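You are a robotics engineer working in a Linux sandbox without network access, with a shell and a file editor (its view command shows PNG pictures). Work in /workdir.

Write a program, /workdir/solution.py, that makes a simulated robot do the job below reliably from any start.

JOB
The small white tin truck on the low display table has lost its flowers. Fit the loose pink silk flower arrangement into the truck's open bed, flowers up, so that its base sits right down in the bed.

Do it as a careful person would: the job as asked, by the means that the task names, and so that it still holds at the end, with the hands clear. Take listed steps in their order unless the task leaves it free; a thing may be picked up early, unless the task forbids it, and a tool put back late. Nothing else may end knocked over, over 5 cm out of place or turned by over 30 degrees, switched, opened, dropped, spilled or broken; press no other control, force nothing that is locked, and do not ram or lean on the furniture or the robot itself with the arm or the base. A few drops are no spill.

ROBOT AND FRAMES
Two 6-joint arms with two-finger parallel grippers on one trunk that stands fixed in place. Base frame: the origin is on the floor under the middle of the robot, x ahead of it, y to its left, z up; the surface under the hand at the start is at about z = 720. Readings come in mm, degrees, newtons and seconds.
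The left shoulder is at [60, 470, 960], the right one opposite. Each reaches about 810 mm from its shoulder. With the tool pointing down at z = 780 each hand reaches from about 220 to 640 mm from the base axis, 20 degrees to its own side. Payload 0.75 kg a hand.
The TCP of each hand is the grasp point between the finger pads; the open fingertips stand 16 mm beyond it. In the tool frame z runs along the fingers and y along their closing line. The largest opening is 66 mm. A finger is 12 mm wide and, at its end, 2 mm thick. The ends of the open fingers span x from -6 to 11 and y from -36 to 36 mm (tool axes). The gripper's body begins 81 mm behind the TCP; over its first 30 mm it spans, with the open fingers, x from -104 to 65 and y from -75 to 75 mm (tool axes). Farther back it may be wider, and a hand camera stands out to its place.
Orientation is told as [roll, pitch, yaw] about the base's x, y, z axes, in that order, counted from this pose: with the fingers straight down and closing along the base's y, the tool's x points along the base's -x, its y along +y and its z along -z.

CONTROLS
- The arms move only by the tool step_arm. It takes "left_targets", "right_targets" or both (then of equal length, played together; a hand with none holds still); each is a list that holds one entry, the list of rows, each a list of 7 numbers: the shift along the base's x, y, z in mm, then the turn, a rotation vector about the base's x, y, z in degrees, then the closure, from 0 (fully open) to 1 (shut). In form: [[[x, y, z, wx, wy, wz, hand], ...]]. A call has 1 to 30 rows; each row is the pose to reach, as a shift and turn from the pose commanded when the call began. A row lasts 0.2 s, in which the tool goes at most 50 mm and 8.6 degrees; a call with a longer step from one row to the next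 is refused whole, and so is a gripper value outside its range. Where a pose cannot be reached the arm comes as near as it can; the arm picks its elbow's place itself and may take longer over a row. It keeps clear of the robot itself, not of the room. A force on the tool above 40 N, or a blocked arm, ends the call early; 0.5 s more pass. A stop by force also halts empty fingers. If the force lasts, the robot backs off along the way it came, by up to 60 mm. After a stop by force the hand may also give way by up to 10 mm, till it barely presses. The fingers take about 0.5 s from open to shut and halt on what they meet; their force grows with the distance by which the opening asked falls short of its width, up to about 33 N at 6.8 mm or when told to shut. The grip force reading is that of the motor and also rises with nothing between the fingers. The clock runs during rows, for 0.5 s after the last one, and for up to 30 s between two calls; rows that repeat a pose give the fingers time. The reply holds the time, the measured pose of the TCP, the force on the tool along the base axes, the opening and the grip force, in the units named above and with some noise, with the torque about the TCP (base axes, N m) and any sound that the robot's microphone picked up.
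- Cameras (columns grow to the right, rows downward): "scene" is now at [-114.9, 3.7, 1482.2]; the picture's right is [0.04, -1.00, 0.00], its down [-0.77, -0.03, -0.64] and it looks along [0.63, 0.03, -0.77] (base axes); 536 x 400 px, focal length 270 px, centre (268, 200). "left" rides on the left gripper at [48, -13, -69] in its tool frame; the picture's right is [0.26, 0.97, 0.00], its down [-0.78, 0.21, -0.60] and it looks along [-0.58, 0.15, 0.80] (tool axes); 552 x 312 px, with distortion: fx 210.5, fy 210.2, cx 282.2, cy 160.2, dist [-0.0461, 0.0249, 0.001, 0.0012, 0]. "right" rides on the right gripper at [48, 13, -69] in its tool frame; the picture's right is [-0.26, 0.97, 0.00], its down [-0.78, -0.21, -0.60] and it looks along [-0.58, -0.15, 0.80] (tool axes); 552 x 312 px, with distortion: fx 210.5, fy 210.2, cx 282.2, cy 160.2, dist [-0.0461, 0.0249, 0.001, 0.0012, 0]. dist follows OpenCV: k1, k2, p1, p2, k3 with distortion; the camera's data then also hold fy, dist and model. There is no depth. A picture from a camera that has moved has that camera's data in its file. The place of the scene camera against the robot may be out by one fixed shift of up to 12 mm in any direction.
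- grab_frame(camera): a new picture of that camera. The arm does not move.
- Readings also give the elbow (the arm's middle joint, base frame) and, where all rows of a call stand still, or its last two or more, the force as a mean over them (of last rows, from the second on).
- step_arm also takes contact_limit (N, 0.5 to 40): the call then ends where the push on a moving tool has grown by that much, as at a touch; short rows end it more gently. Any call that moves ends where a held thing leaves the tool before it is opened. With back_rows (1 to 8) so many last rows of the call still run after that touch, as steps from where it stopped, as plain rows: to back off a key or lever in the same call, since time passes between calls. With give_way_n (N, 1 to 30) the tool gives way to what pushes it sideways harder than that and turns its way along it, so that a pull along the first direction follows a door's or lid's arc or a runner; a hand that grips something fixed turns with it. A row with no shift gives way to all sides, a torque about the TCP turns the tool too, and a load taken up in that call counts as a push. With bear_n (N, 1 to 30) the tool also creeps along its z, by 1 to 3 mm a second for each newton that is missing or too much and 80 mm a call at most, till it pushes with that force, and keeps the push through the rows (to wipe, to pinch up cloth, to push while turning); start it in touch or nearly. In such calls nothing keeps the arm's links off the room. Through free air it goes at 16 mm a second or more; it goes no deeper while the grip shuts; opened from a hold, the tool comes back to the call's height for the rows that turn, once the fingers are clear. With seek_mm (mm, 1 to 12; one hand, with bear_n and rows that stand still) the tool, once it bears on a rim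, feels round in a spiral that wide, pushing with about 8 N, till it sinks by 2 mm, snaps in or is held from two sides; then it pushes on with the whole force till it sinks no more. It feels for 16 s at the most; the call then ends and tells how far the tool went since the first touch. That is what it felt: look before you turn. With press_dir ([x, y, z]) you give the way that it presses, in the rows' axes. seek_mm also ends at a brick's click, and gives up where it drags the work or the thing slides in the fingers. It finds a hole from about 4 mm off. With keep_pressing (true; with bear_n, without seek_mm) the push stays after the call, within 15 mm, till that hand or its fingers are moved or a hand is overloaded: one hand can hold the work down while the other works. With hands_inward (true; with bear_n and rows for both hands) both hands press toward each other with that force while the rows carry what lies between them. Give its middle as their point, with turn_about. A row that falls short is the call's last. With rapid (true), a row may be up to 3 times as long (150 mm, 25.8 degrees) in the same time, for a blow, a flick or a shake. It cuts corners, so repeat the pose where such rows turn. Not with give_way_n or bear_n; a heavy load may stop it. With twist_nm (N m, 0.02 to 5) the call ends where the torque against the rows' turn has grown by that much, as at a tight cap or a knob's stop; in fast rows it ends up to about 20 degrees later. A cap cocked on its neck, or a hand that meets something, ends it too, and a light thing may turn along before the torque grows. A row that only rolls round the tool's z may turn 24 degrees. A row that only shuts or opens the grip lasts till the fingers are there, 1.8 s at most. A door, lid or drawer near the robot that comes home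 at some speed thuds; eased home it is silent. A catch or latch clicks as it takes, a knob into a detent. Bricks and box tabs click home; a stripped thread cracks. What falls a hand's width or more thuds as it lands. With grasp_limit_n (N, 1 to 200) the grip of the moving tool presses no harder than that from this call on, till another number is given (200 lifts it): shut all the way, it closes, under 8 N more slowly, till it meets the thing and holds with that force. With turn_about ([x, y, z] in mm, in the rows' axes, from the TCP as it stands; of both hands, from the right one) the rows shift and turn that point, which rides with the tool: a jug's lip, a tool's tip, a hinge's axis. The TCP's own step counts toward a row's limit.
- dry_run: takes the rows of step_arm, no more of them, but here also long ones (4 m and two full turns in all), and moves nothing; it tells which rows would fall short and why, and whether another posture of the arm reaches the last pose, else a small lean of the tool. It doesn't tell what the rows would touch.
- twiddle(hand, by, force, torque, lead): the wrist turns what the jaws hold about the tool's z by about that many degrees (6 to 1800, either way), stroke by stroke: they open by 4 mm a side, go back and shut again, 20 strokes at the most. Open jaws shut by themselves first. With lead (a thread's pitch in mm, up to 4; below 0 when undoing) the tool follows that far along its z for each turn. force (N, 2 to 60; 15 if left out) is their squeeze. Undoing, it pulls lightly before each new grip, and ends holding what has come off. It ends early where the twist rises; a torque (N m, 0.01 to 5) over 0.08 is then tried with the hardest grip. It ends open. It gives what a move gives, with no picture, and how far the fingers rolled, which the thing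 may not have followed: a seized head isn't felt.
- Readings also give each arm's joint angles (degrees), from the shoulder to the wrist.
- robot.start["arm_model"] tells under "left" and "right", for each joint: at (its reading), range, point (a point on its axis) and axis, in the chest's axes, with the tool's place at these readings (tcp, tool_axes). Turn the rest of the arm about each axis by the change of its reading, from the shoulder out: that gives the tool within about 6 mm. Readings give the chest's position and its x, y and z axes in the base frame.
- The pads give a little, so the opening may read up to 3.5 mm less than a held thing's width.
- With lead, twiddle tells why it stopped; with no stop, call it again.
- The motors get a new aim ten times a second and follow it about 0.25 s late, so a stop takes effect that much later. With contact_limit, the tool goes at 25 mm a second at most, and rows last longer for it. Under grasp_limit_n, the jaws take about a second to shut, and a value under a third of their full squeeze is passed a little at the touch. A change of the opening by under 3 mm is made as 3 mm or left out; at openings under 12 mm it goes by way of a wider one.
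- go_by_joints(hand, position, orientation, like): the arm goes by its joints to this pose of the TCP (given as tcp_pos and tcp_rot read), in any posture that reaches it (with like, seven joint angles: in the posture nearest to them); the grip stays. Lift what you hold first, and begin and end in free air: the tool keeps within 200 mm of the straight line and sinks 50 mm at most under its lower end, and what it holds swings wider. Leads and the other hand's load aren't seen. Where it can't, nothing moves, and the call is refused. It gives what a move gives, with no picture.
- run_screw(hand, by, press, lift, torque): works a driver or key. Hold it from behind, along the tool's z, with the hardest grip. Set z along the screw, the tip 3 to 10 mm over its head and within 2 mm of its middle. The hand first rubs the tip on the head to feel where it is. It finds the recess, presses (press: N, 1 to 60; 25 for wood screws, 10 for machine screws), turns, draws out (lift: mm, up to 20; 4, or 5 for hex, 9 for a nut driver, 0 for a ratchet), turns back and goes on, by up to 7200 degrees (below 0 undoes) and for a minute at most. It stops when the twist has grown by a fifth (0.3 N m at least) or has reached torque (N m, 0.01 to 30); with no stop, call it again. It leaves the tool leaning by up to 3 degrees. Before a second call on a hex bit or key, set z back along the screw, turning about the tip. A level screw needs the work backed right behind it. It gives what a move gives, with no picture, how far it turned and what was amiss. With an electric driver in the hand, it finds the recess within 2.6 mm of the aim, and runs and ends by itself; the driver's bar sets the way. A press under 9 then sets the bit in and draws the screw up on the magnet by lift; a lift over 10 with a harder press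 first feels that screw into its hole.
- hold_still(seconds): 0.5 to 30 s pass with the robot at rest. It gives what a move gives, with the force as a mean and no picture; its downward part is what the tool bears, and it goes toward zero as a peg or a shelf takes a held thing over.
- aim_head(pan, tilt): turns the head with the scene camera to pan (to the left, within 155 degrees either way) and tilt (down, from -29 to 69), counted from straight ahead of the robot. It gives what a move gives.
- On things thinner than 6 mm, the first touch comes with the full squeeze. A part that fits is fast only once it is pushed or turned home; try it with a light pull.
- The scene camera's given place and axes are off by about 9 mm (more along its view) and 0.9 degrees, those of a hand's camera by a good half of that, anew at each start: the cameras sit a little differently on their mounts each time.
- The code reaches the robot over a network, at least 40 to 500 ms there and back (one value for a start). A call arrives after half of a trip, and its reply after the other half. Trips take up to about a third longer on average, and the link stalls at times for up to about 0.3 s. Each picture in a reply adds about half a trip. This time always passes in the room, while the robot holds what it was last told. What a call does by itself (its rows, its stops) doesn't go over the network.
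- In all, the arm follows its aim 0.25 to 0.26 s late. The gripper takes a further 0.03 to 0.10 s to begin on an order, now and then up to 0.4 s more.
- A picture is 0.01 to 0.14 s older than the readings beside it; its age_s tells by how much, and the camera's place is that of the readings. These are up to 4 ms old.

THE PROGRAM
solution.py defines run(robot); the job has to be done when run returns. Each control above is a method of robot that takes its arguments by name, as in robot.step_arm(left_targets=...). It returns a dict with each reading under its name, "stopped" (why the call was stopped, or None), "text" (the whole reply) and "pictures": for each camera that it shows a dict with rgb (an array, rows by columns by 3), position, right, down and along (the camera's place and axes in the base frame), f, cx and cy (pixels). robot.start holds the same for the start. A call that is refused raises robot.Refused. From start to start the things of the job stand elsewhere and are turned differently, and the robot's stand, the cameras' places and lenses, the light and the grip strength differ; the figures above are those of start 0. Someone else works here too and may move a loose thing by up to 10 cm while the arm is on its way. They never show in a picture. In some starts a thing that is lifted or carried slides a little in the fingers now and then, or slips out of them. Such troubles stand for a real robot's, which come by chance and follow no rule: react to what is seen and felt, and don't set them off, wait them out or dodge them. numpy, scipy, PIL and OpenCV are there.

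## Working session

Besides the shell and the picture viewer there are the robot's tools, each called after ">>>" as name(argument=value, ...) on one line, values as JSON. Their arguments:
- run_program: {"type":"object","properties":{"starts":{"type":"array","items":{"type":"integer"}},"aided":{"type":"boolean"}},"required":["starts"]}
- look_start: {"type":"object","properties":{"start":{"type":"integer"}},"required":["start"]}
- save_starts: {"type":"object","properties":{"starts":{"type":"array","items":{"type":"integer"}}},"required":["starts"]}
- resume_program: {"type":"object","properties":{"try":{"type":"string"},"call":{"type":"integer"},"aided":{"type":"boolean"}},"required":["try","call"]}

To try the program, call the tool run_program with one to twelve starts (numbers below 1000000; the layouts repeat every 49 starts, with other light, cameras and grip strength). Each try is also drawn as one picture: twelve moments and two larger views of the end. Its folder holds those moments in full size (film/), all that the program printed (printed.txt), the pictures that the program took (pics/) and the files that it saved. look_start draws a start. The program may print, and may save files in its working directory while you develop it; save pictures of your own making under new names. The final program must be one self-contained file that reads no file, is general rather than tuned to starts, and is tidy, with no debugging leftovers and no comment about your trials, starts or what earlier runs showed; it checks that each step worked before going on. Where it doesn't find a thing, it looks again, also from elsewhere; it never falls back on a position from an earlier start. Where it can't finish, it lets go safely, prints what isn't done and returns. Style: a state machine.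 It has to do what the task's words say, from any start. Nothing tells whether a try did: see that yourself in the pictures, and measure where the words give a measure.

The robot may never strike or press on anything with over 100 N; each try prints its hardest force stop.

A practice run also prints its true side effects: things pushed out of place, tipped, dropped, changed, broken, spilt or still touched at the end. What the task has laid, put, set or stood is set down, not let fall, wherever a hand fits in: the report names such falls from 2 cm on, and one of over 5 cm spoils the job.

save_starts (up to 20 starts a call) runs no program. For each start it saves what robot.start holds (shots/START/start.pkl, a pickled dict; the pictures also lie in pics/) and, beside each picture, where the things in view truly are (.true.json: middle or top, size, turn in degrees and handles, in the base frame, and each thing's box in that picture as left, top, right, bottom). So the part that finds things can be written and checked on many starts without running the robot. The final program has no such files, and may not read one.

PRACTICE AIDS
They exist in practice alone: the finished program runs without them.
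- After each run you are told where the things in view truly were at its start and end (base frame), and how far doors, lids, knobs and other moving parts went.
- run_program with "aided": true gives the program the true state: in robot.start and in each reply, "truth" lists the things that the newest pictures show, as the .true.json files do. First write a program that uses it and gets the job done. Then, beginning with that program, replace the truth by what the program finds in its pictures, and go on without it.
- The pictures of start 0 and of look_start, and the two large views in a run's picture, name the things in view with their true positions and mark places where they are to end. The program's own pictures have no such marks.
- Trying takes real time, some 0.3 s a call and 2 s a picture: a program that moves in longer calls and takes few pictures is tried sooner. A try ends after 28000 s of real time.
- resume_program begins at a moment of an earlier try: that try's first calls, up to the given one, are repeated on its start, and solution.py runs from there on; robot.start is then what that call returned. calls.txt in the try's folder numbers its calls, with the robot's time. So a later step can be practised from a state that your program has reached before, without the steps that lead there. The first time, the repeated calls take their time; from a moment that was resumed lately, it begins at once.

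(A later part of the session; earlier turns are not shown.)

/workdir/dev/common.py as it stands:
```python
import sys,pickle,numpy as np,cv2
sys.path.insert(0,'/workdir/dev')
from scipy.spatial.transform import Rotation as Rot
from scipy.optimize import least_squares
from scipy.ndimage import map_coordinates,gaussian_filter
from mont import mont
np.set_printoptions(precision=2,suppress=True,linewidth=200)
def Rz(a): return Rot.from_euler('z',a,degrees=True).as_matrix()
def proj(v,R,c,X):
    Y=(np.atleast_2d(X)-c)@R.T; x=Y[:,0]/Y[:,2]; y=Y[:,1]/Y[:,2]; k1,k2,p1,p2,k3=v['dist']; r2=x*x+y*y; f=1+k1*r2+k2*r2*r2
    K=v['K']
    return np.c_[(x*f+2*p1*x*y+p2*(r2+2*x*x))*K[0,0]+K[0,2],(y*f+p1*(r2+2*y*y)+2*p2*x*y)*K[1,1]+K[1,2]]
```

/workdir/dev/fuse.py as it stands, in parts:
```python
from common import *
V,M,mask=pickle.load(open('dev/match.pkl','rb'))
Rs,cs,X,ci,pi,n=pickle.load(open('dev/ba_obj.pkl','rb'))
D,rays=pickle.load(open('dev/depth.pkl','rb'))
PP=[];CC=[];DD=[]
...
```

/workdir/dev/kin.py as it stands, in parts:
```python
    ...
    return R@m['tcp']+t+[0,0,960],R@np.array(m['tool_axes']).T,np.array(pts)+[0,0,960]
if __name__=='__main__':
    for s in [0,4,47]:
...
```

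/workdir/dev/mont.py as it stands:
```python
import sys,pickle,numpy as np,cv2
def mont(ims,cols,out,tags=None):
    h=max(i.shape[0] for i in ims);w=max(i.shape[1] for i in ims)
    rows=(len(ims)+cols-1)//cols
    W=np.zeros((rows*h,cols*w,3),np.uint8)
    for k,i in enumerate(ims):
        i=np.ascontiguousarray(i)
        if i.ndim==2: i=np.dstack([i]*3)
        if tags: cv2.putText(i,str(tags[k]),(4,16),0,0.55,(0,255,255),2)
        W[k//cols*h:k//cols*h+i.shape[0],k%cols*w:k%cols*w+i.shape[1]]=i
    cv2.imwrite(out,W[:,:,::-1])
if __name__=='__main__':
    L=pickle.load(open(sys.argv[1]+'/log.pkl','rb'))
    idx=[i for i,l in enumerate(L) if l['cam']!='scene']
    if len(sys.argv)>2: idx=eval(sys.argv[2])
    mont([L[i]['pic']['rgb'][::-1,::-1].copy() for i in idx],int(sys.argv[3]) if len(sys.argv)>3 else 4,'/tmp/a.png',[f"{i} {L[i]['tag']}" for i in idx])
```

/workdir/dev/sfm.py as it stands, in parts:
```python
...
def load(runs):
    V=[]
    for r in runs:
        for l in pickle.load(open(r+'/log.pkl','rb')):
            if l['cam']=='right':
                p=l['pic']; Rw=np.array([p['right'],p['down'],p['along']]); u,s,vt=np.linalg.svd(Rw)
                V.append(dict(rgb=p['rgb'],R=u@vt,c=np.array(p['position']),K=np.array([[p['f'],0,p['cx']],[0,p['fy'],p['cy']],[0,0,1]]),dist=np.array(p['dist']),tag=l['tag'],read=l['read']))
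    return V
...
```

View /tmp/a.png

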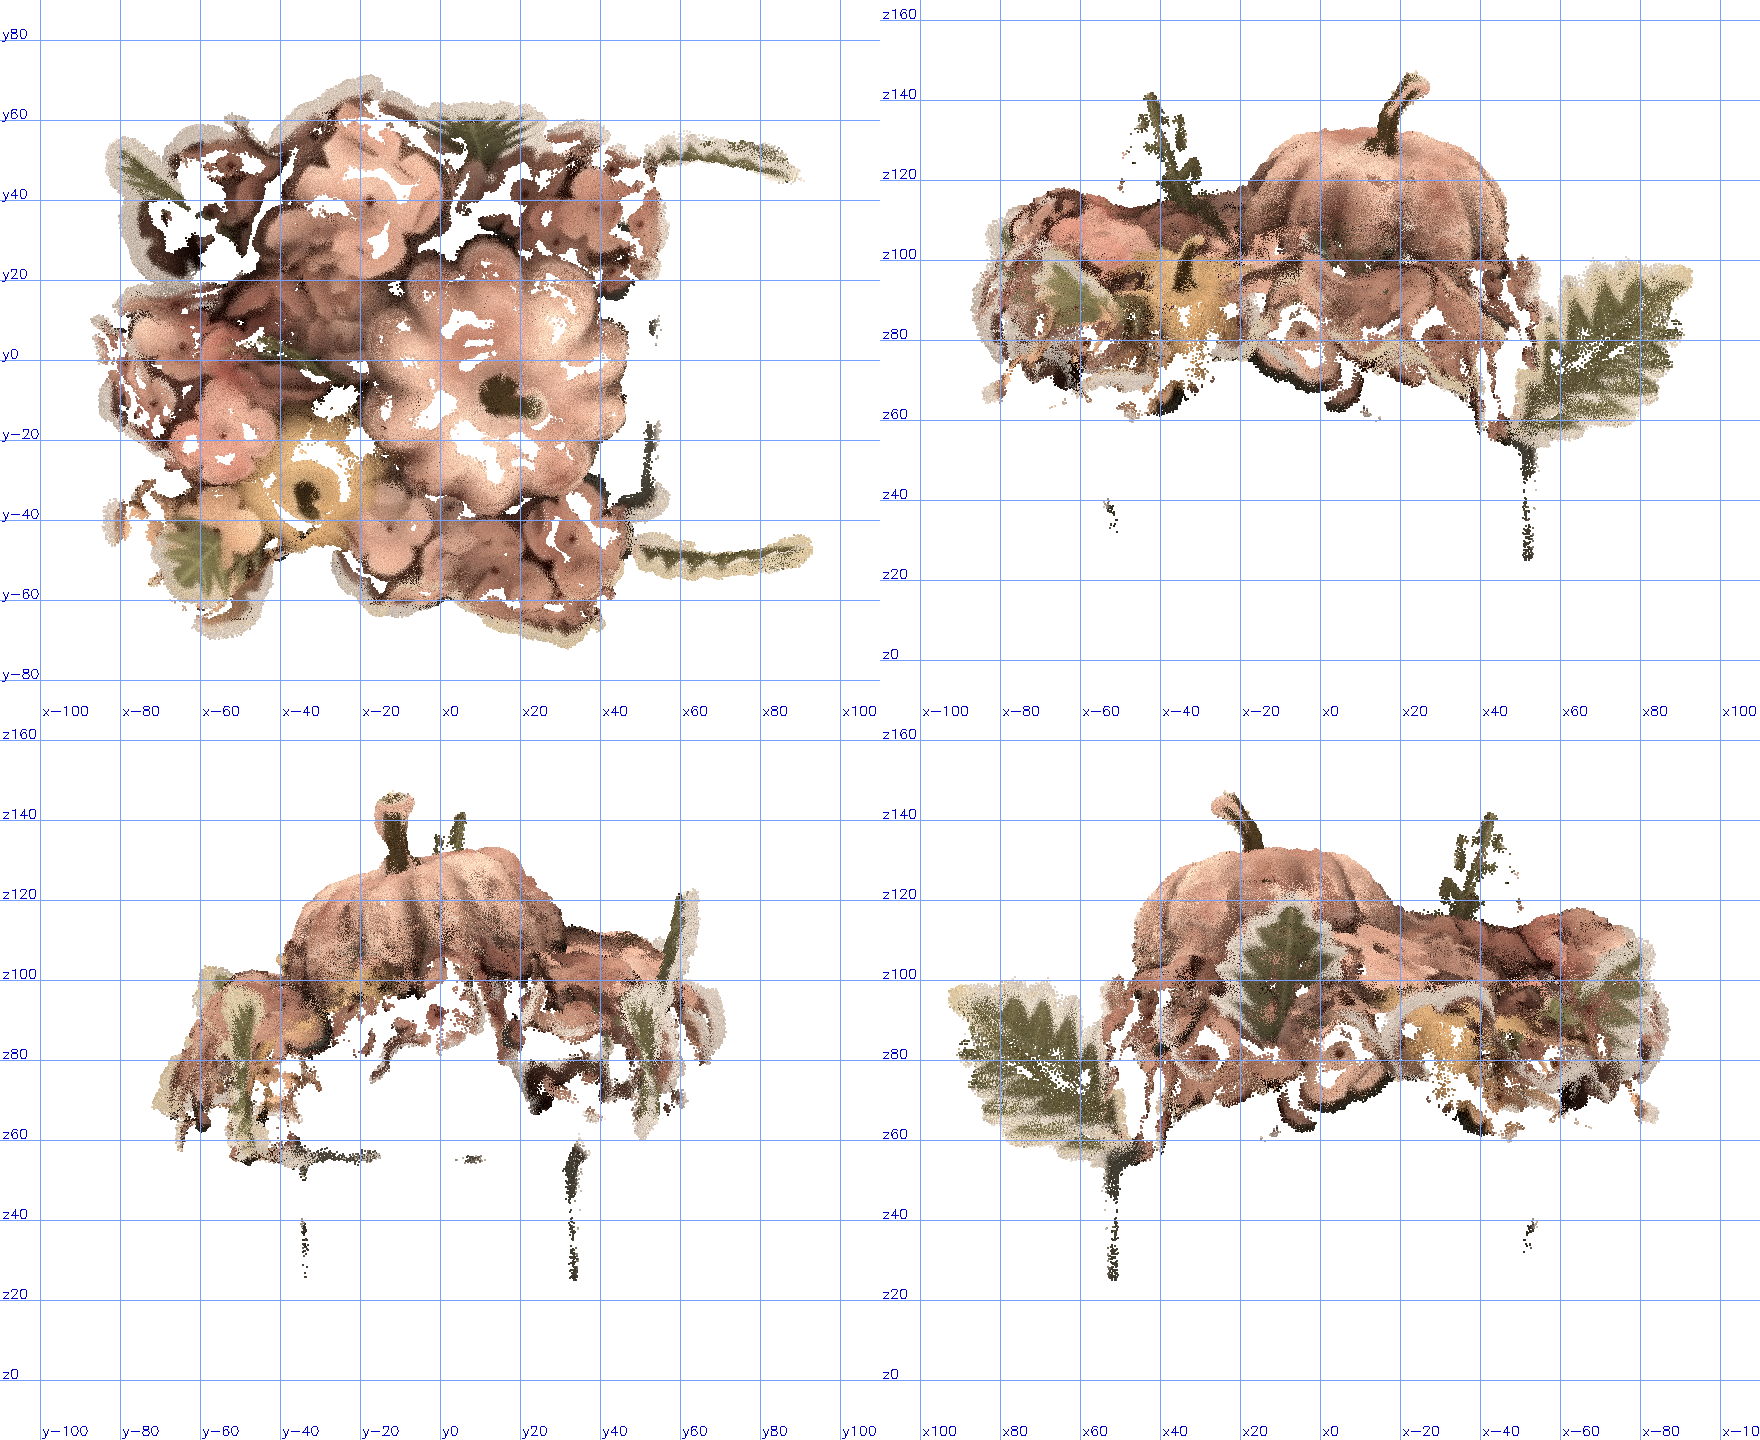

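```bash
cd /workdir; cat > dev/dots.py <<'E'
from common import *
V,M,mask=pickle.load(open('dev/match.pkl','rb'))
Rs,cs,X,ci,pi,n=pickle.load(open('dev/ba_obj.pkl','rb'))
D,rays=pickle.load(open('dev/depth.pkl','rb'))
def find_dots(rgb,r):
    f=rgb.astype(np.float32); g=cv2.GaussianBlur(f[...,1],(0,0),max(.5,r*.22))
    ring=np.array([cv2.warpAffine(g,np.float32([[1,0,r*np.cos(a)],[0,1,r*np.sin(a)]]),g.shape[::-1],borderMode=cv2.BORDER_REPLICATE) for a in np.arange(12)*np.pi/6])
    low=np.sort(ring,0)[1]
    s=(low-g)/(low+10); b=cv2.GaussianBlur(f,(0,0),r*.6)
    log=cv2.GaussianBlur(g,(0,0),r*.5)-g
    pk=(log==cv2.dilate(log,np.ones((3,3))))&(s>.1)&(b[...,0]>1.12*b[...,1])
    pk[[0,-1]]=0; pk[:,[0,-1]]=0
    y,x=np.nonzero(pk)
    dx=.5*(log[y,x-1]-log[y,x+1])/(log[y,x-1]-2*log[y,x]+log[y,x+1]-1e-6); dy=.5*(log[y-1,x]-log[y+1,x])/(log[y-1,x]-2*log[y,x]+log[y+1,x]-1e-6)
    return np.c_[x+dx,y+dy],s[y,x]
if __name__=='__main__':
    det={};P=[]
    for i in range(93):
        z=(np.array([0,0,95])-cs[i])@Rs[i][2]
        uv,s=find_dots(V[i]['rgb'],3.0*210/z); det[i]=(uv,s)
        q=np.round(uv).astype(int); d=D[i][q[:,1],q[:,0]]
        nn=cv2.undistortPoints(uv[:,None],V[i]['K'],V[i]['dist'])[:,0]
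        p=cs[i]+(np.c_[nn,np.ones(len(nn))]@Rs[i])*d[:,None]; P.append(p[(d>0)&(p[:,2]>50)&(np.abs(p[:,:2]).max(1)<95)])
    P=np.concatenate(P); from scipy.spatial import cKDTree
    cnt=np.array([len(a) for a in cKDTree(P).query_ball_point(P,1.5)]); L=[]
    for k in np.argsort(-cnt):
        if cnt[k]<3 or any(np.linalg.norm(P[k]-l[0])<4 for l in L): continue
        x=P[k]
        for it in range(3):
            o=[]
            for i in range(93):
                uv,s=det[i]; e=np.linalg.norm(uv-proj(V[i],Rs[i],cs[i],x),axis=1); j=e.argmin()
                if e[j]<(1.8 if it==0 else 1.1): o.append((i,uv[j],s[j]))
            if len(o)<3: break
            r=least_squares(lambda x:np.concatenate([proj(V[i],Rs[i],cs[i],x)[0]-u for i,u,_ in o]),x,loss='cauchy',f_scale=.4); x=r.x
        if len(o)<6 or any(np.linalg.norm(x-l[0])<4 for l in L): continue
        d=np.array([cs[i]-x for i,_,_ in o]); d/=np.linalg.norm(d,axis=1)[:,None]; m=d.mean(0); m/=np.linalg.norm(m)
        L.append((x,m,len(o),np.degrees(np.arccos(d@m)).max(),np.sqrt(np.mean(r.fun**2)),np.mean([s for _,_,s in o]),o))
    for k,l in enumerate(L): print(k,l[0].round(1),l[1],l[2],round(l[3]),round(l[4],2),round(l[5],2))
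    pickle.dump(L,open('dev/dots.pkl','wb'))
    ims=[]
    for i in [3,9,15,21,50,54,58,62]:
        k=4; im=cv2.resize(V[i]['rgb'][:160,170:370],None,fx=k,fy=k,interpolation=cv2.INTER_CUBIC)
        for u in det[i][0]: cv2.circle(im,tuple(((u-[170,0]+.5)*k).astype(int)),9,(0,0,255))
        for j,l in enumerate(L):
            for ii,u,_ in l[6]:
                if ii==i: cv2.putText(im,str(j),tuple(((u-[168,0])*k).astype(int)),0,.6,(0,255,255),2)
        ims.append(im)
    mont(ims[:2]+ims[4:6]+ims[6:8],3,'/tmp/a.png')
E
time python3 dev/dots.py
```

```text
0 [-54.4 -18.6 103.8] [ 0.27 -0.08  0.96] 78 71 0.1 0.48
1 [-12.7 -41.9  94.7] [0.04 0.03 1.  ] 74 69 0.17 0.33
2 [ 38.7  38.1 100.4] [-0.1  -0.23  0.97] 71 73 0.11 0.27
3 [-17.8  40.2 102. ] [ 0.08 -0.17  0.98] 69 55 0.22 0.52
4 [ -5.9 -47.5 100.4] [-0.05  0.16  0.99] 61 56 0.31 0.39
5 [-49.6 -36.   88.9] [0.2  0.09 0.98] 67 54 0.21 0.31
6 [-56.  -42.3  86.7] [0.22 0.03 0.98] 68 66 0.21 0.24
7 [ 13.5 -52.1  86.6] [-0.11  0.02  0.99] 70 65 0.23 0.37
8 [ 32.7 -44.4  88.3] [-0.03  0.02  1.  ] 68 71 0.24 0.42
9 [-49.   -1.2 107. ] [ 0.18 -0.19  0.97] 59 62 0.2 0.34
10 [-46.3 -24.7 101. ] [ 0.25 -0.14  0.96] 48 67 0.37 0.26
11 [49.8 34.1 92.7] [-0.02 -0.29  0.96] 53 64 0.11 0.3
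12 [-64.9   3.5 106.8] [0.24 0.07 0.97] 53 57 0.2 0.37
13 [21.1 41.9 93.4] [-0.21 -0.08  0.98] 53 51 0.19 0.33
14 [-28.   23.4 107.6] [ 0.25 -0.22  0.94] 44 64 0.43 0.33
15 [-32.5  27.8 102.7] [0.14 0.   0.99] 46 51 0.35 0.37
16 [ 28.8  29.7 100.4] [-0.07 -0.01  1.  ] 49 50 0.21 0.29
17 [-41.3 -13.4 102.7] [ 0.25 -0.01  0.97] 41 48 0.31 0.29
18 [ -1.7 -43.4  99.7] [0.12 0.19 0.98] 39 47 0.35 0.29
19 [ -8.2  31.1 109.2] [ 0.09 -0.21  0.97] 41 61 0.31 0.31
20 [ 31.4  42.2 104.3] [-0.13 -0.32  0.94] 43 54 0.43 0.47
21 [ 21.7 -48.8  96.1] [-0.08  0.22  0.97] 46 79 0.41 0.51
22 [-46.8 -11.2 106.4] [0.05 0.06 1.  ] 38 48 0.25 0.28
23 [  2.2 -36.6  93.6] [ 0.12 -0.22  0.97] 42 66 0.17 0.33
24 [-29.7  49.7 101.8] [ 0.29 -0.4   0.87] 34 38 0.24 0.27
25 [-49.9  34.2  95.7] [ 0.24 -0.16  0.96] 38 44 0.4 0.36
26 [ 31.2 -66.7  71.1] [-0.07  0.15  0.99] 25 63 0.33 0.28
27 [ 26.9 -51.1  97.1] [0.06 0.17 0.98] 39 71 0.37 0.52
28 [-43.1  -0.1 112.1] [-0.01 -0.2   0.98] 27 48 0.43 0.26
29 [  0.1 -48.5  92. ] [ 0.27 -0.24  0.93] 33 58 0.16 0.32
30 [ -6.5 -51.6  99.5] [0.1  0.2  0.98] 23 76 0.39 0.37
31 [-36.9  23.1 107.8] [ 0.12 -0.15  0.98] 35 55 0.42 0.32
32 [-61.5  53.6  76.4] [ 0.28 -0.16  0.95] 28 45 0.4 0.32
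33 [-31.7  11.4 114.2] [-0.   -0.03  1.  ] 26 42 0.42 0.18
34 [11.9 48.6 87.7] [ 0.05 -0.24  0.97] 32 42 0.37 0.25
35 [-60.1 -26.7 103.2] [ 0.25 -0.31  0.92] 33 56 0.34 0.2
36 [-64.9 -41.7  88. ] [0.23 0.25 0.94] 40 51 0.41 0.23
37 [ 11.7 -45.4  92.4] [-0.16 -0.03  0.99] 29 73 0.24 0.17
38 [-20.2  27.6 107.2] [0.04 0.17 0.98] 28 62 0.39 0.18
39 [-47.2  11.7 111.4] [ 0.33 -0.09  0.94] 29 67 0.47 0.33
40 [ -8.6  25.2 111.7] [-0.08 -0.25  0.96] 22 50 0.47 0.37
41 [ 37.6  -8.  122.2] [-0.06 -0.23  0.97] 22 69 0.51 0.14
42 [-50.4  45.4  94.6] [ 0.1  -0.1   0.99] 25 51 0.4 0.26
43 [-20.2   3.5 114.7] [0.02 0.09 1.  ] 19 48 0.39 0.17
44 [-58.   37.1  88.6] [0.26 0.08 0.96] 29 54 0.28 0.33
45 [-58.1  -4.5 112.8] [ 0.04 -0.12  0.99] 24 48 0.32 0.24
46 [-21.7 -44.9  94.4] [0.41 0.19 0.89] 23 52 0.41 0.17
47 [ 36.   30.4 100.5] [-0.29 -0.12  0.95] 21 36 0.44 0.19
48 [-53.3  16.  102.7] [0.28 0.03 0.96] 28 49 0.44 0.32
49 [-25.7  16.  110.1] [ 0.04 -0.18  0.98] 18 53 0.35 0.14
50 [-1.2 34.3 92.4] [ 0.09 -0.15  0.99] 37 43 0.35 0.44
51 [ 22.7 -65.8  75.8] [0.13 0.07 0.99] 20 59 0.43 0.28
52 [-34.8  19.  114.3] [-0.11 -0.29  0.95] 15 56 0.36 0.26
53 [-56.3  11.1 101.6] [ 0.2  -0.05  0.98] 14 43 0.45 0.3
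54 [-71.7 -10.8 103.8] [-0.08 -0.08  0.99] 25 65 0.26 0.41
55 [-17.8  51.8 106. ] [ 0.04 -0.65  0.76] 18 35 0.33 0.19
56 [-23.9   2.9 116.3] [ 0.18 -0.01  0.98] 19 52 0.47 0.16
57 [-28.6   2.9 111.7] [-0.04  0.3   0.95] 17 40 0.46 0.24
58 [-26.2  63.5  96.1] [ 0.2  -0.14  0.97] 17 37 0.43 0.22
59 [-66.8  13.6  91.8] [0.28 0.32 0.91] 24 40 0.39 0.35
60 [ -8.4 -60.2  76. ] [ 0.37 -0.06  0.93] 17 48 0.47 0.21
61 [-38.1  -6.3 111. ] [-0.09 -0.04  1.  ] 15 46 0.38 0.23
62 [ 38.4  25.4 102.6] [-0.04 -0.2   0.98] 17 47 0.35 0.27
63 [-69.9 -43.8  77.5] [0.06 0.01 1.  ] 29 70 0.28 0.34
64 [ -4.7 -55.1  81.7] [ 0.23 -0.5   0.84] 21 53 0.27 0.44
65 [-33.8  -6.2 109.4] [ 0.12 -0.02  0.99] 18 19 0.36 0.32
66 [-52.6  48.6  83.1] [0.19 0.02 0.98] 31 41 0.34 0.35
67 [-42.4  -6.1 107.5] [-0.    0.04  1.  ] 23 50 0.46 0.24
68 [-44.5 -49.9  80.7] [0.13 0.06 0.99] 16 63 0.36 0.31
69 [-62.2 -34.9  85.9] [0.19 0.06 0.98] 27 46 0.37 0.27
70 [-21.5  20.2 108.9] [ 0.03 -0.44  0.9 ] 16 47 0.25 0.19
71 [ 29.3 -58.1  80.2] [ 0.07 -0.25  0.97] 31 64 0.39 0.47
72 [ 24.6 -41.   96.9] [-0.  0.  1.] 15 45 0.45 0.15
73 [-70.5 -20.2 101.9] [ 0.4  -0.18  0.9 ] 14 59 0.41 0.3
74 [-28.6  28.6 105.9] [ 0.15 -0.27  0.95] 16 52 0.32 0.27
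75 [42.7 22.6 94.8] [ 0.17 -0.45  0.87] 25 52 0.16 0.27
76 [-68.5 -20.4 107.3] [ 0.4  -0.12  0.91] 25 49 0.41 0.28
77 [-12.7 -28.8  94.7] [-0.08  0.16  0.98] 21 63 0.52 0.35
78 [-44.4 -49.4  71.2] [ 0.4  -0.53  0.75] 16 46 0.23 0.33
79 [  2.6 -53.6  89.8] [0.05 0.48 0.87] 13 35 0.37 0.23
80 [44.5 27.3 99.6] [ 0.15 -0.43  0.89] 14 60 0.31 0.27
81 [-37.4  42.6  99.4] [ 0.12 -0.03  0.99] 13 51 0.46 0.29
82 [ 34.6 -51.5  90.7] [-0.25  0.12  0.96] 19 59 0.53 0.16
83 [ 25.6 -66.6  73. ] [0.01 0.11 0.99] 22 65 0.39 0.24
84 [-32.6 -37.9 104. ] [0.08 0.35 0.93] 9 90 0.28 0.25
85 [ -5.7  35.9 110.3] [-0.48  0.03  0.88] 8 55 0.25 0.14
86 [-48.  -51.6  83.7] [0.14 0.18 0.97] 23 45 0.36 0.37
87 [-62.3 -13.9 109. ] [0.06 0.32 0.94] 17 54 0.43 0.34
88 [-67.  -15.9 108.5] [ 0.07 -0.    1.  ] 12 49 0.44 0.31
89 [-15.6  20.2 109. ] [ 0.   -0.39  0.92] 13 46 0.41 0.2
90 [-68.  -22.5  93.1] [ 0.01 -0.5   0.87] 19 48 0.28 0.4
91 [ -8.8  51.9 108.8] [ 0.08 -0.39  0.92] 13 23 0.42 0.34
92 [-75.  -17.8 100.8] [0.05 0.31 0.95] 12 45 0.48 0.22
93 [ 20.3 -63.5  83. ] [ 0.25 -0.27  0.93] 19 79 0.45 0.23
94 [  4.5 -56.9  79.5] [-0.13 -0.34  0.93] 13 68 0.48 0.28
95 [ 38.3 -49.7  66.2] [0.27 0.02 0.96] 15 62 0.3 0.38
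96 [ 16.8  29.2 115.9] [-0.02 -0.11  0.99] 9 11 0.24 0.37
97 [-21.7  65.   94.1] [ 0.07 -0.31  0.95] 16 52 0.42 0.21
98 [-39.3 -11.1  99.9] [ 0.32 -0.23  0.92] 14 60 0.44 0.16
99 [-71.1  11.4 104.5] [ 0.01 -0.01  1.  ] 11 40 0.34 0.24
100 [ 34.4  49.  101.6] [-0.07 -0.28  0.96] 16 45 0.36 0.4
101 [-50.1 -30.4  96.6] [ 0.33 -0.02  0.94] 13 41 0.48 0.24
102 [-66.1 -35.7  84.8] [ 0.07 -0.11  0.99] 15 41 0.36 0.32
103 [-38.8  41.9  87.3] [-0.41 -0.06  0.91] 12 38 0.42 0.36
104 [-58.6 -31.2 100.9] [0.3  0.01 0.95] 18 50 0.36 0.3
105 [-39.5  49.4  84.7] [ 0.09 -0.12  0.99] 16 43 0.38 0.3
106 [ 16.2 -65.1  77.3] [-0.18 -0.46  0.87] 13 68 0.33 0.26
107 [-78.4  -0.6  91.9] [-0.11 -0.21  0.97] 18 55 0.37 0.43
108 [ 26.5  41.1 102.8] [-0.15  0.44  0.89] 8 21 0.29 0.38
109 [-20.  -45.6  84. ] [-0.22 -0.46  0.86] 17 79 0.31 0.32
110 [ -7.5 -32.9  99.6] [ 0.13 -0.01  0.99] 13 68 0.47 0.18
111 [-19.7   9.8 113.7] [0.17 0.4  0.9 ] 10 100 0.46 0.31
112 [-21.4  54.7 104.2] [ 0.13 -0.71  0.69] 16 52 0.43 0.2
113 [-42.3  27.1 100.1] [0.11 0.1  0.99] 6 22 0.17 0.18
114 [-49.6   8.5 112.3] [ 0.13 -0.35  0.93] 19 41 0.4 0.33
115 [-65.5  -6.2 115.4] [0.49 0.01 0.87] 8 17 0.48 0.31
116 [ 37.1 -58.8  78.8] [ 0.05 -0.14  0.99] 12 62 0.42 0.16
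117 [-37.3  -0.3 110.8] [ 0.17 -0.28  0.95] 15 51 0.28 0.22
118 [42.7 47.7 91.2] [0.04 0.16 0.99] 16 46 0.25 0.41
119 [-43.2 -45.3  85.4] [0.14 0.36 0.92] 16 29 0.48 0.41
120 [ 16.9 -45.5  94.6] [-0.01  0.1   0.99] 9 46 0.12 0.14
121 [ -8.   46.6 108. ] [-0.07  0.37  0.93] 6 65 0.41 0.17
122 [-19.1 -49.7  95.4] [-0.23  0.05  0.97] 15 66 0.4 0.24
123 [-40.5 -46.5  81. ] [ 0.15 -0.14  0.98] 13 57 0.47 0.27
124 [-45.5  53.2  81.4] [-0.05 -0.15  0.99] 11 35 0.41 0.21
125 [  3.6  44.6 101.1] [ 0.54 -0.12  0.83] 13 46 0.38 0.27
126 [-40.8 -20.4 101.3] [ 0.43 -0.31  0.85] 6 50 0.26 0.17
127 [-42.7  45.3  90.9] [ 0.16 -0.15  0.98] 19 51 0.38 0.25
128 [-58.6 -53.   79.1] [ 0.08 -0.46  0.89] 14 53 0.21 0.41
129 [  1.5  44.6 110.4] [ 0.14 -0.1   0.98] 7 41 0.41 0.19
130 [ 28.1 -55.8  95.8] [-0.17 -0.22  0.96] 9 59 0.42 0.28
131 [-35.6  46.7 100.4] [ 0.26 -0.42  0.87] 10 37 0.41 0.21
132 [ 52.2 -47.5  63.1] [-0.3   0.23  0.93] 9 38 0.3 0.17
133 [-49.5 -53.6  78.4] [0.31 0.14 0.94] 17 57 0.42 0.35
134 [36.1 53.1 93.2] [-0.04 -0.39  0.92] 16 41 0.46 0.37
135 [-38.   38.7 108.2] [ 0.2  -0.06  0.98] 7 29 0.32 0.19
136 [-43.6  13.2 110.3] [ 0.36 -0.19  0.91] 12 59 0.47 0.22
137 [ 19.3 -41.1  96.9] [-0.1   0.13  0.99] 15 52 0.36 0.32
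138 [-42.6  23.5 105.9] [ 0.19 -0.01  0.98] 6 29 0.45 0.19
139 [50.4 37.  76.9] [ 0.24 -0.36  0.9 ] 17 46 0.42 0.3
140 [-27.8  32.4 102.4] [ 0.21 -0.15  0.97] 6 46 0.46 0.13
141 [-11.9  22.3 109.3] [-0.15 -0.48  0.87] 6 21 0.45 0.33
142 [-10.4 -29.2  98.5] [0.03 0.06 1.  ] 12 73 0.4 0.25
143 [-50.9  47.1  89.7] [ 0.27 -0.26  0.93] 17 44 0.45 0.26
144 [ -9.1  14.  118.4] [ 0.25 -0.24  0.94] 6 19 0.4 0.17
145 [-61.4 -29.7  94.3] [ 0.1  -0.15  0.98] 11 63 0.48 0.31
146 [-81.4 -11.6  84.1] [0.27 0.13 0.95] 10 14 0.45 0.3
147 [-72.    0.3 113.7] [0.2  0.3  0.93] 11 28 0.37 0.41
148 [ 34.4 -66.7  68. ] [ 0.15 -0.09  0.99] 7 59 0.31 0.25
149 [  7.5 -56.9  85.4] [-0.38  0.04  0.92] 11 72 0.47 0.18
150 [-48.7  20.4 100.7] [0.17 0.19 0.97] 8 44 0.34 0.23
151 [-52.  -30.3  91.2] [0.29 0.02 0.96] 15 57 0.45 0.39
152 [21.7 49.7 92.8] [-0.06 -0.55  0.83] 8 48 0.29 0.24
153 [ 20.3 -32.5 113.4] [-0.11  0.19  0.98] 9 11 0.37 0.25
154 [-47.  -48.9  90.5] [0.36 0.12 0.93] 12 63 0.43 0.28
155 [-11.2  17.7 104.2] [-0.22  0.05  0.97] 7 14 0.27 0.26
156 [-11.3 -54.8  97.3] [-0.16  0.23  0.96] 7 43 0.51 0.2
157 [ 16.2 -36.6 114.5] [-0.3   0.22  0.93] 7 19 0.36 0.32
158 [ 38.  -64.1  71.2] [-0.41  0.2   0.89] 10 36 0.38 0.21
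159 [-55.5  45.1  91.7] [ 0.33 -0.42  0.85] 9 14 0.39 0.22
160 [-39.2  45.5  94.9] [ 0.21 -0.14  0.97] 7 40 0.5 0.28
161 [-18.9  -6.4 102.9] [-0.05  0.14  0.99] 18 37 0.43 0.37
162 [-18.8  -8.4 113.7] [0.1  0.04 0.99] 6 53 0.5 0.37
163 [ 12.5  30.7 118.4] [-0.14 -0.02  0.99] 6 15 0.46 0.32
164 [-10.8  53.9  91.4] [0.26 0.01 0.96] 16 40 0.4 0.49
165 [-27.3  57.2 102.4] [ 0.16 -0.35  0.92] 13 55 0.4 0.24
166 [-12.2  62.5  88.1] [ 0.1  -0.18  0.98] 6 40 0.35 0.2
167 [-25.5  -5.6 113.6] [0.27 0.07 0.96] 7 12 0.28 0.2
168 [-37.8 -46.   74.3] [ 0.55 -0.43  0.72] 8 50 0.33 0.21
169 [-68.6  39.   81.2] [-0.12 -0.46  0.88] 12 53 0.26 0.19
170 [ 43.2  37.1 101.4] [-0.47 -0.1   0.88] 6 25 0.35 0.13
171 [-31.8  -1.5 112. ] [-0.43 -0.38  0.82] 10 27 0.34 0.16
172 [-71.9  -3.4 110.7] [0.23 0.03 0.97] 16 40 0.43 0.27
173 [ 27.1 -34.5 102.1] [-0.11 -0.12  0.99] 6 9 0.24 0.23
174 [-19.5  67.8  85.3] [ 0.05 -0.4   0.91] 15 23 0.42 0.24
175 [-42.   36.5 106.7] [ 0.17 -0.3   0.94] 9 30 0.36 0.19
176 [33.4 50.  97.4] [-0.05 -0.2   0.98] 14 43 0.45 0.5
177 [-51.1 -48.9  89.8] [ 0.2  -0.02  0.98] 8 65 0.52 0.19
178 [ 24.6 -34.1  96. ] [-0.03 -0.1   0.99] 12 63 0.37 0.29
179 [-55.6 -31.7  97.6] [ 0.47 -0.14  0.87] 6 50 0.43 0.31
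180 [-34.5   6.1 114. ] [-0.23  0.23  0.95] 6 41 0.42 0.24
181 [-62.1  13.9 100.4] [ 0.39 -0.15  0.91] 18 35 0.39 0.21
182 [ 38.1 -64.5  63.2] [-0.54 -0.48  0.69] 6 25 0.47 0.27
183 [-24.1  -4.7 108.2] [ 0.14 -0.23  0.96] 6 66 0.32 0.16
184 [-46.4 -29.8  99.2] [0.37 0.22 0.9 ] 8 56 0.48 0.28
185 [-64.6  14.6  95.1] [ 0.45 -0.03  0.89] 17 39 0.51 0.25
186 [-33.7  20.1 109. ] [-0.28 -0.12  0.95] 12 40 0.41 0.33
187 [ 41.  -37.9  83. ] [0.21 0.29 0.93] 6 41 0.39 0.23
188 [-39.6  -0.  115.4] [ 0.06 -0.11  0.99] 8 29 0.41 0.27
189 [ -6.9 -23.6 120.1] [0.12 0.11 0.99] 6 27 0.42 0.3
190 [-18.7  65.5  80. ] [ 0.12 -0.07  0.99] 7 16 0.31 0.19
191 [-42.2   2.9 109.5] [0.35 0.16 0.92] 10 61 0.37 0.18
192 [-69.5 -25.6  84.3] [ 0.21 -0.08  0.97] 8 45 0.35 0.27
193 [-54.3 -64.8  68.7] [0.29 0.37 0.88] 8 57 0.39 0.13
194 [-47.1  19.5 107.9] [ 0.39 -0.21  0.89] 7 54 0.42 0.16
195 [-14.4 -57.8  88.7] [0.05 0.25 0.97] 9 45 0.37 0.28
196 [ 10.7 -38.4  95.9] [-0.3  -0.07  0.95] 8 91 0.38 0.25
197 [ 53.4 -48.1  67.9] [-0.48  0.15  0.87] 7 9 0.28 0.35
198 [-10.8 -27.7 102.5] [0.15 0.13 0.98] 14 56 0.46 0.3
199 [ 39.8  17.5 111.9] [-0.04 -0.25  0.97] 6 39 0.33 0.21
200 [-51.9  10.2 108.2] [-0.04 -0.11  0.99] 7 44 0.43 0.32
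201 [ -9.5 -23.5 108.6] [ 0.03 -0.16  0.99] 11 57 0.39 0.25
202 [ 37.2   6.9 123.2] [-0.21 -0.29  0.93] 8 36 0.43 0.22
203 [44.2 50.1 84.2] [ 0.   -0.32  0.95] 7 33 0.4 0.2
204 [ 17.4  29.5 106.3] [0.02 0.04 1.  ] 15 45 0.43 0.33
205 [ -8.4 -24.2 115.6] [0.19 0.13 0.97] 9 23 0.51 0.28
206 [  4.4 -48.   93.2] [-0.2  -0.67  0.71] 6 87 0.41 0.29
207 [-77.7 -17.9  95.3] [0.41 0.18 0.89] 11 37 0.38 0.25
208 [ 10.9 -63.3  68.2] [-0.06  0.11  0.99] 6 28 0.34 0.24
209 [ 17.2 -38.  108.6] [-0.1   0.22  0.97] 7 26 0.49 0.4
210 [ 19.   26.8 119.4] [-0.15 -0.18  0.97] 7 20 0.34 0.23
211 [ -0.3 -33.1 116.8] [-0.28  0.13  0.95] 8 34 0.51 0.18
212 [-45.1  32.3 104.7] [ 0.26 -0.13  0.96] 6 52 0.43 0.26
213 [ 19.2 -32.3 118.6] [-0.13  0.34  0.93] 8 20 0.37 0.29
real	0m43.117s
user	0m40.636s
sys	0m3.654s
```

View /tmp/a.png

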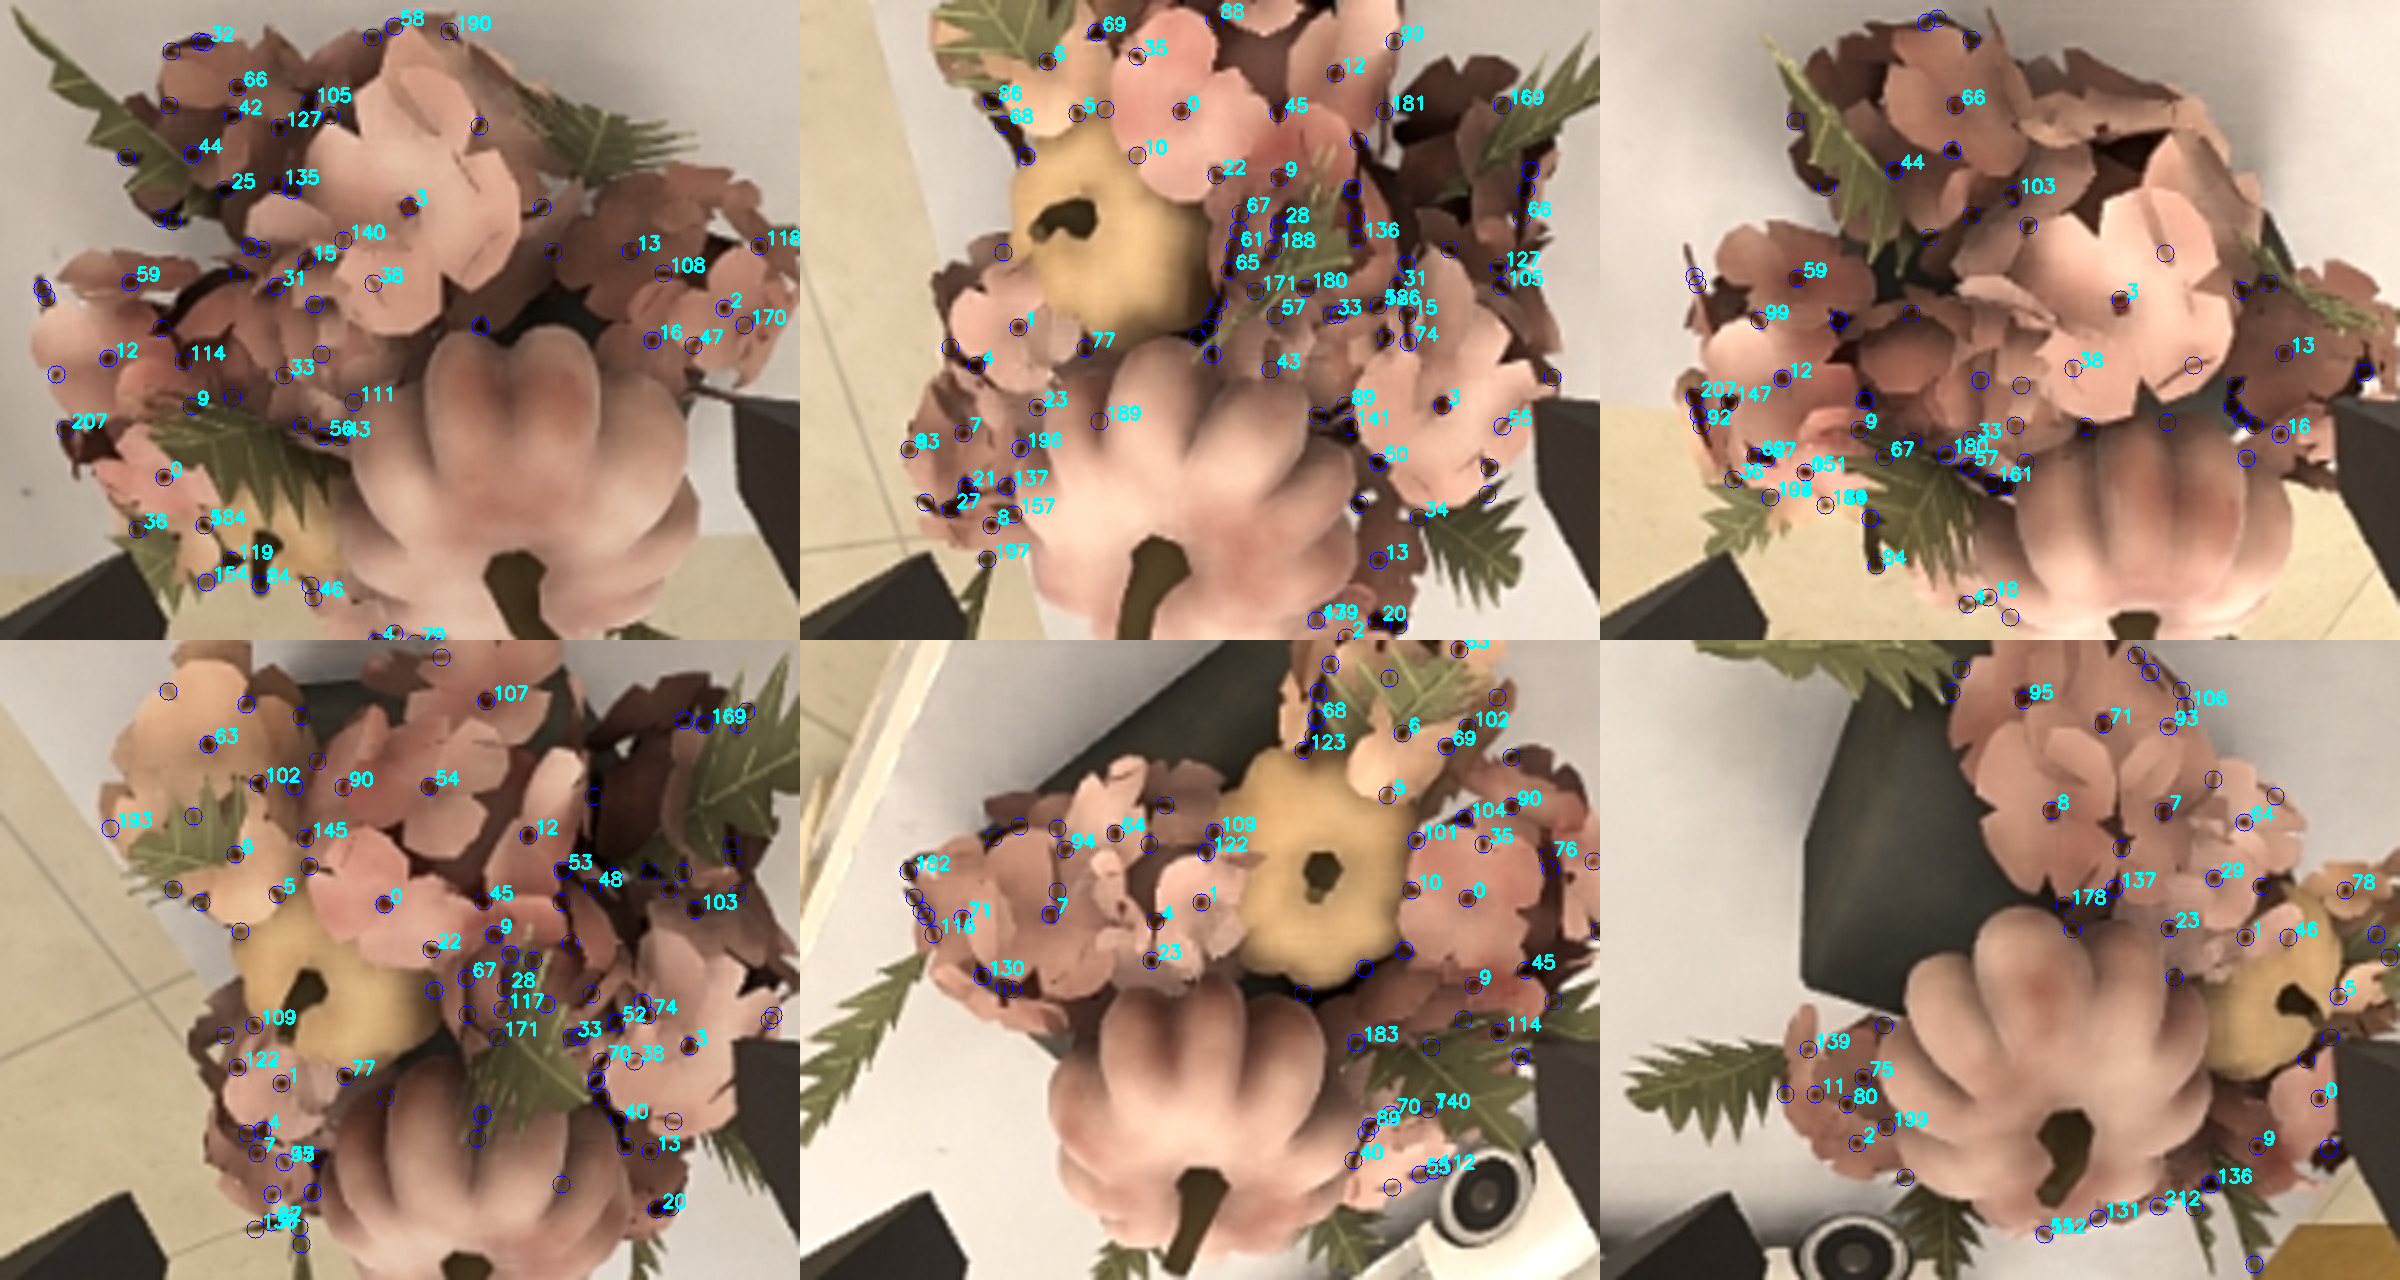

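```bash
cd /workdir; cat > dev/tips.py <<'E'
from common import *
out={}
ims=[]
for s in range(49):
    d=pickle.load(open(f'shots/{s}/start.pkl','rb'))
    for h in ['left','right']:
        p=d['pictures'][h]; K=np.array([[p['f'],0,p['cx']],[0,p['fy'],p['cy']],[0,0,1]])
        Kn=np.array([[210,0,276.],[0,210,156],[0,0,1]])
        im=cv2.undistort(p['rgb'],K,np.array(p['dist']),None,Kn)
        if h=='left': im=im[:,::-1]
        R=Rot.from_euler('xyz',d[h+'_tcp_rot'],degrees=True).as_matrix()@np.diag([-1,1,-1.])
        g=im.astype(float).mean(2)
        lo=g[200:300,150:450].min(); 
        gx=np.hypot(cv2.Sobel(g,cv2.CV_64F,1,0,ksize=1),cv2.Sobel(g,cv2.CV_64F,0,1,ksize=1))/2
        rngs=cv2.dilate(g,np.ones((9,9)))-cv2.erode(g,np.ones((9,9))); pk=(gx==cv2.dilate(gx,np.ones((3,3))))&(rngs>90)
        sig=np.median(rngs[pk]/gx[pk])/2.5
        noise=np.median(np.abs(g-cv2.GaussianBlur(g,(0,0),1.5))[g>100])*1.48
        out[s,h]=(im,sig,noise,np.percentile(g,90),p['f'],p['cx'],p['cy'],(np.array(p['position'])-d[h+'_tcp_pos'])@R)
pickle.dump(out,open('dev/tips.pkl','wb'))
ks=sorted(out,key=lambda k:-out[k][1])
print('blur',[(k,round(out[k][1],2)) for k in ks[:10]],round(out[4,'right'][1],2))
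kn=sorted(out,key=lambda k:-out[k][2]); print('noise',[(k,round(out[k][2],1)) for k in kn[:8]])
kb=sorted(out,key=lambda k:-out[k][3]); print('bright',[(k,round(out[k][3])) for k in kb[:6]+kb[-6:]])
A=np.array([out[k][4:7] for k in out]); print(A.min(0),A.max(0)); A=np.array([out[k][7] for k in out if k[1]=='right']); print(A.mean(0),A.std(0))
med=np.median(np.array([v[0] for v in out.values()]),0).astype(np.uint8)
up=lambda a:cv2.resize(a,None,fx=1.5,fy=1.5,interpolation=cv2.INTER_CUBIC)
mont([up(med),up(out[ks[0]][0]),up(out[kn[0]][0]),up(out[kb[0]][0])],2,'/tmp/a.png')
E
python3 dev/tips.py
```

```text
blur [((9, 'left'), np.float64(24.24)), ((3, 'left'), np.float64(19.46)), ((17, 'left'), np.float64(18.16)), ((1, 'right'), np.float64(12.15)), ((7, 'left'), np.float64(11.75)), ((46, 'left'), np.float64(6.78)), ((32, 'left'), np.float64(4.99)), ((2, 'left'), np.float64(3.98)), ((21, 'left'), np.float64(3.88)), ((6, 'left'), np.float64(3.38))] 2.4
noise [((29, 'right'), np.float64(2.1)), ((10, 'left'), np.float64(2.0)), ((14, 'right'), np.float64(2.0)), ((15, 'right'), np.float64(2.0)), ((6, 'left'), np.float64(1.9)), ((21, 'right'), np.float64(1.9)), ((29, 'left'), np.float64(1.9)), ((28, 'left'), np.float64(1.9))]
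bright [((15, 'left'), 253), ((25, 'right'), 247), ((6, 'left'), 237), ((47, 'left'), 234), ((1, 'left'), 233), ((13, 'left'), 232), ((19, 'right'), 165), ((41, 'left'), 165), ((39, 'right'), 164), ((20, 'left'), 161), ((18, 'right'), 153), ((8, 'left'), 141)]
[210.5 282.2 160.2] [210.5 282.2 160.2]
[ 47.84  12.65 -70.76] [0.6  0.52 0.27]/workdir/dev/tips.py:16: RuntimeWarning: divide by zero encountered in divide
  sig=np.median(rngs[pk]/gx[pk])/2.5
```

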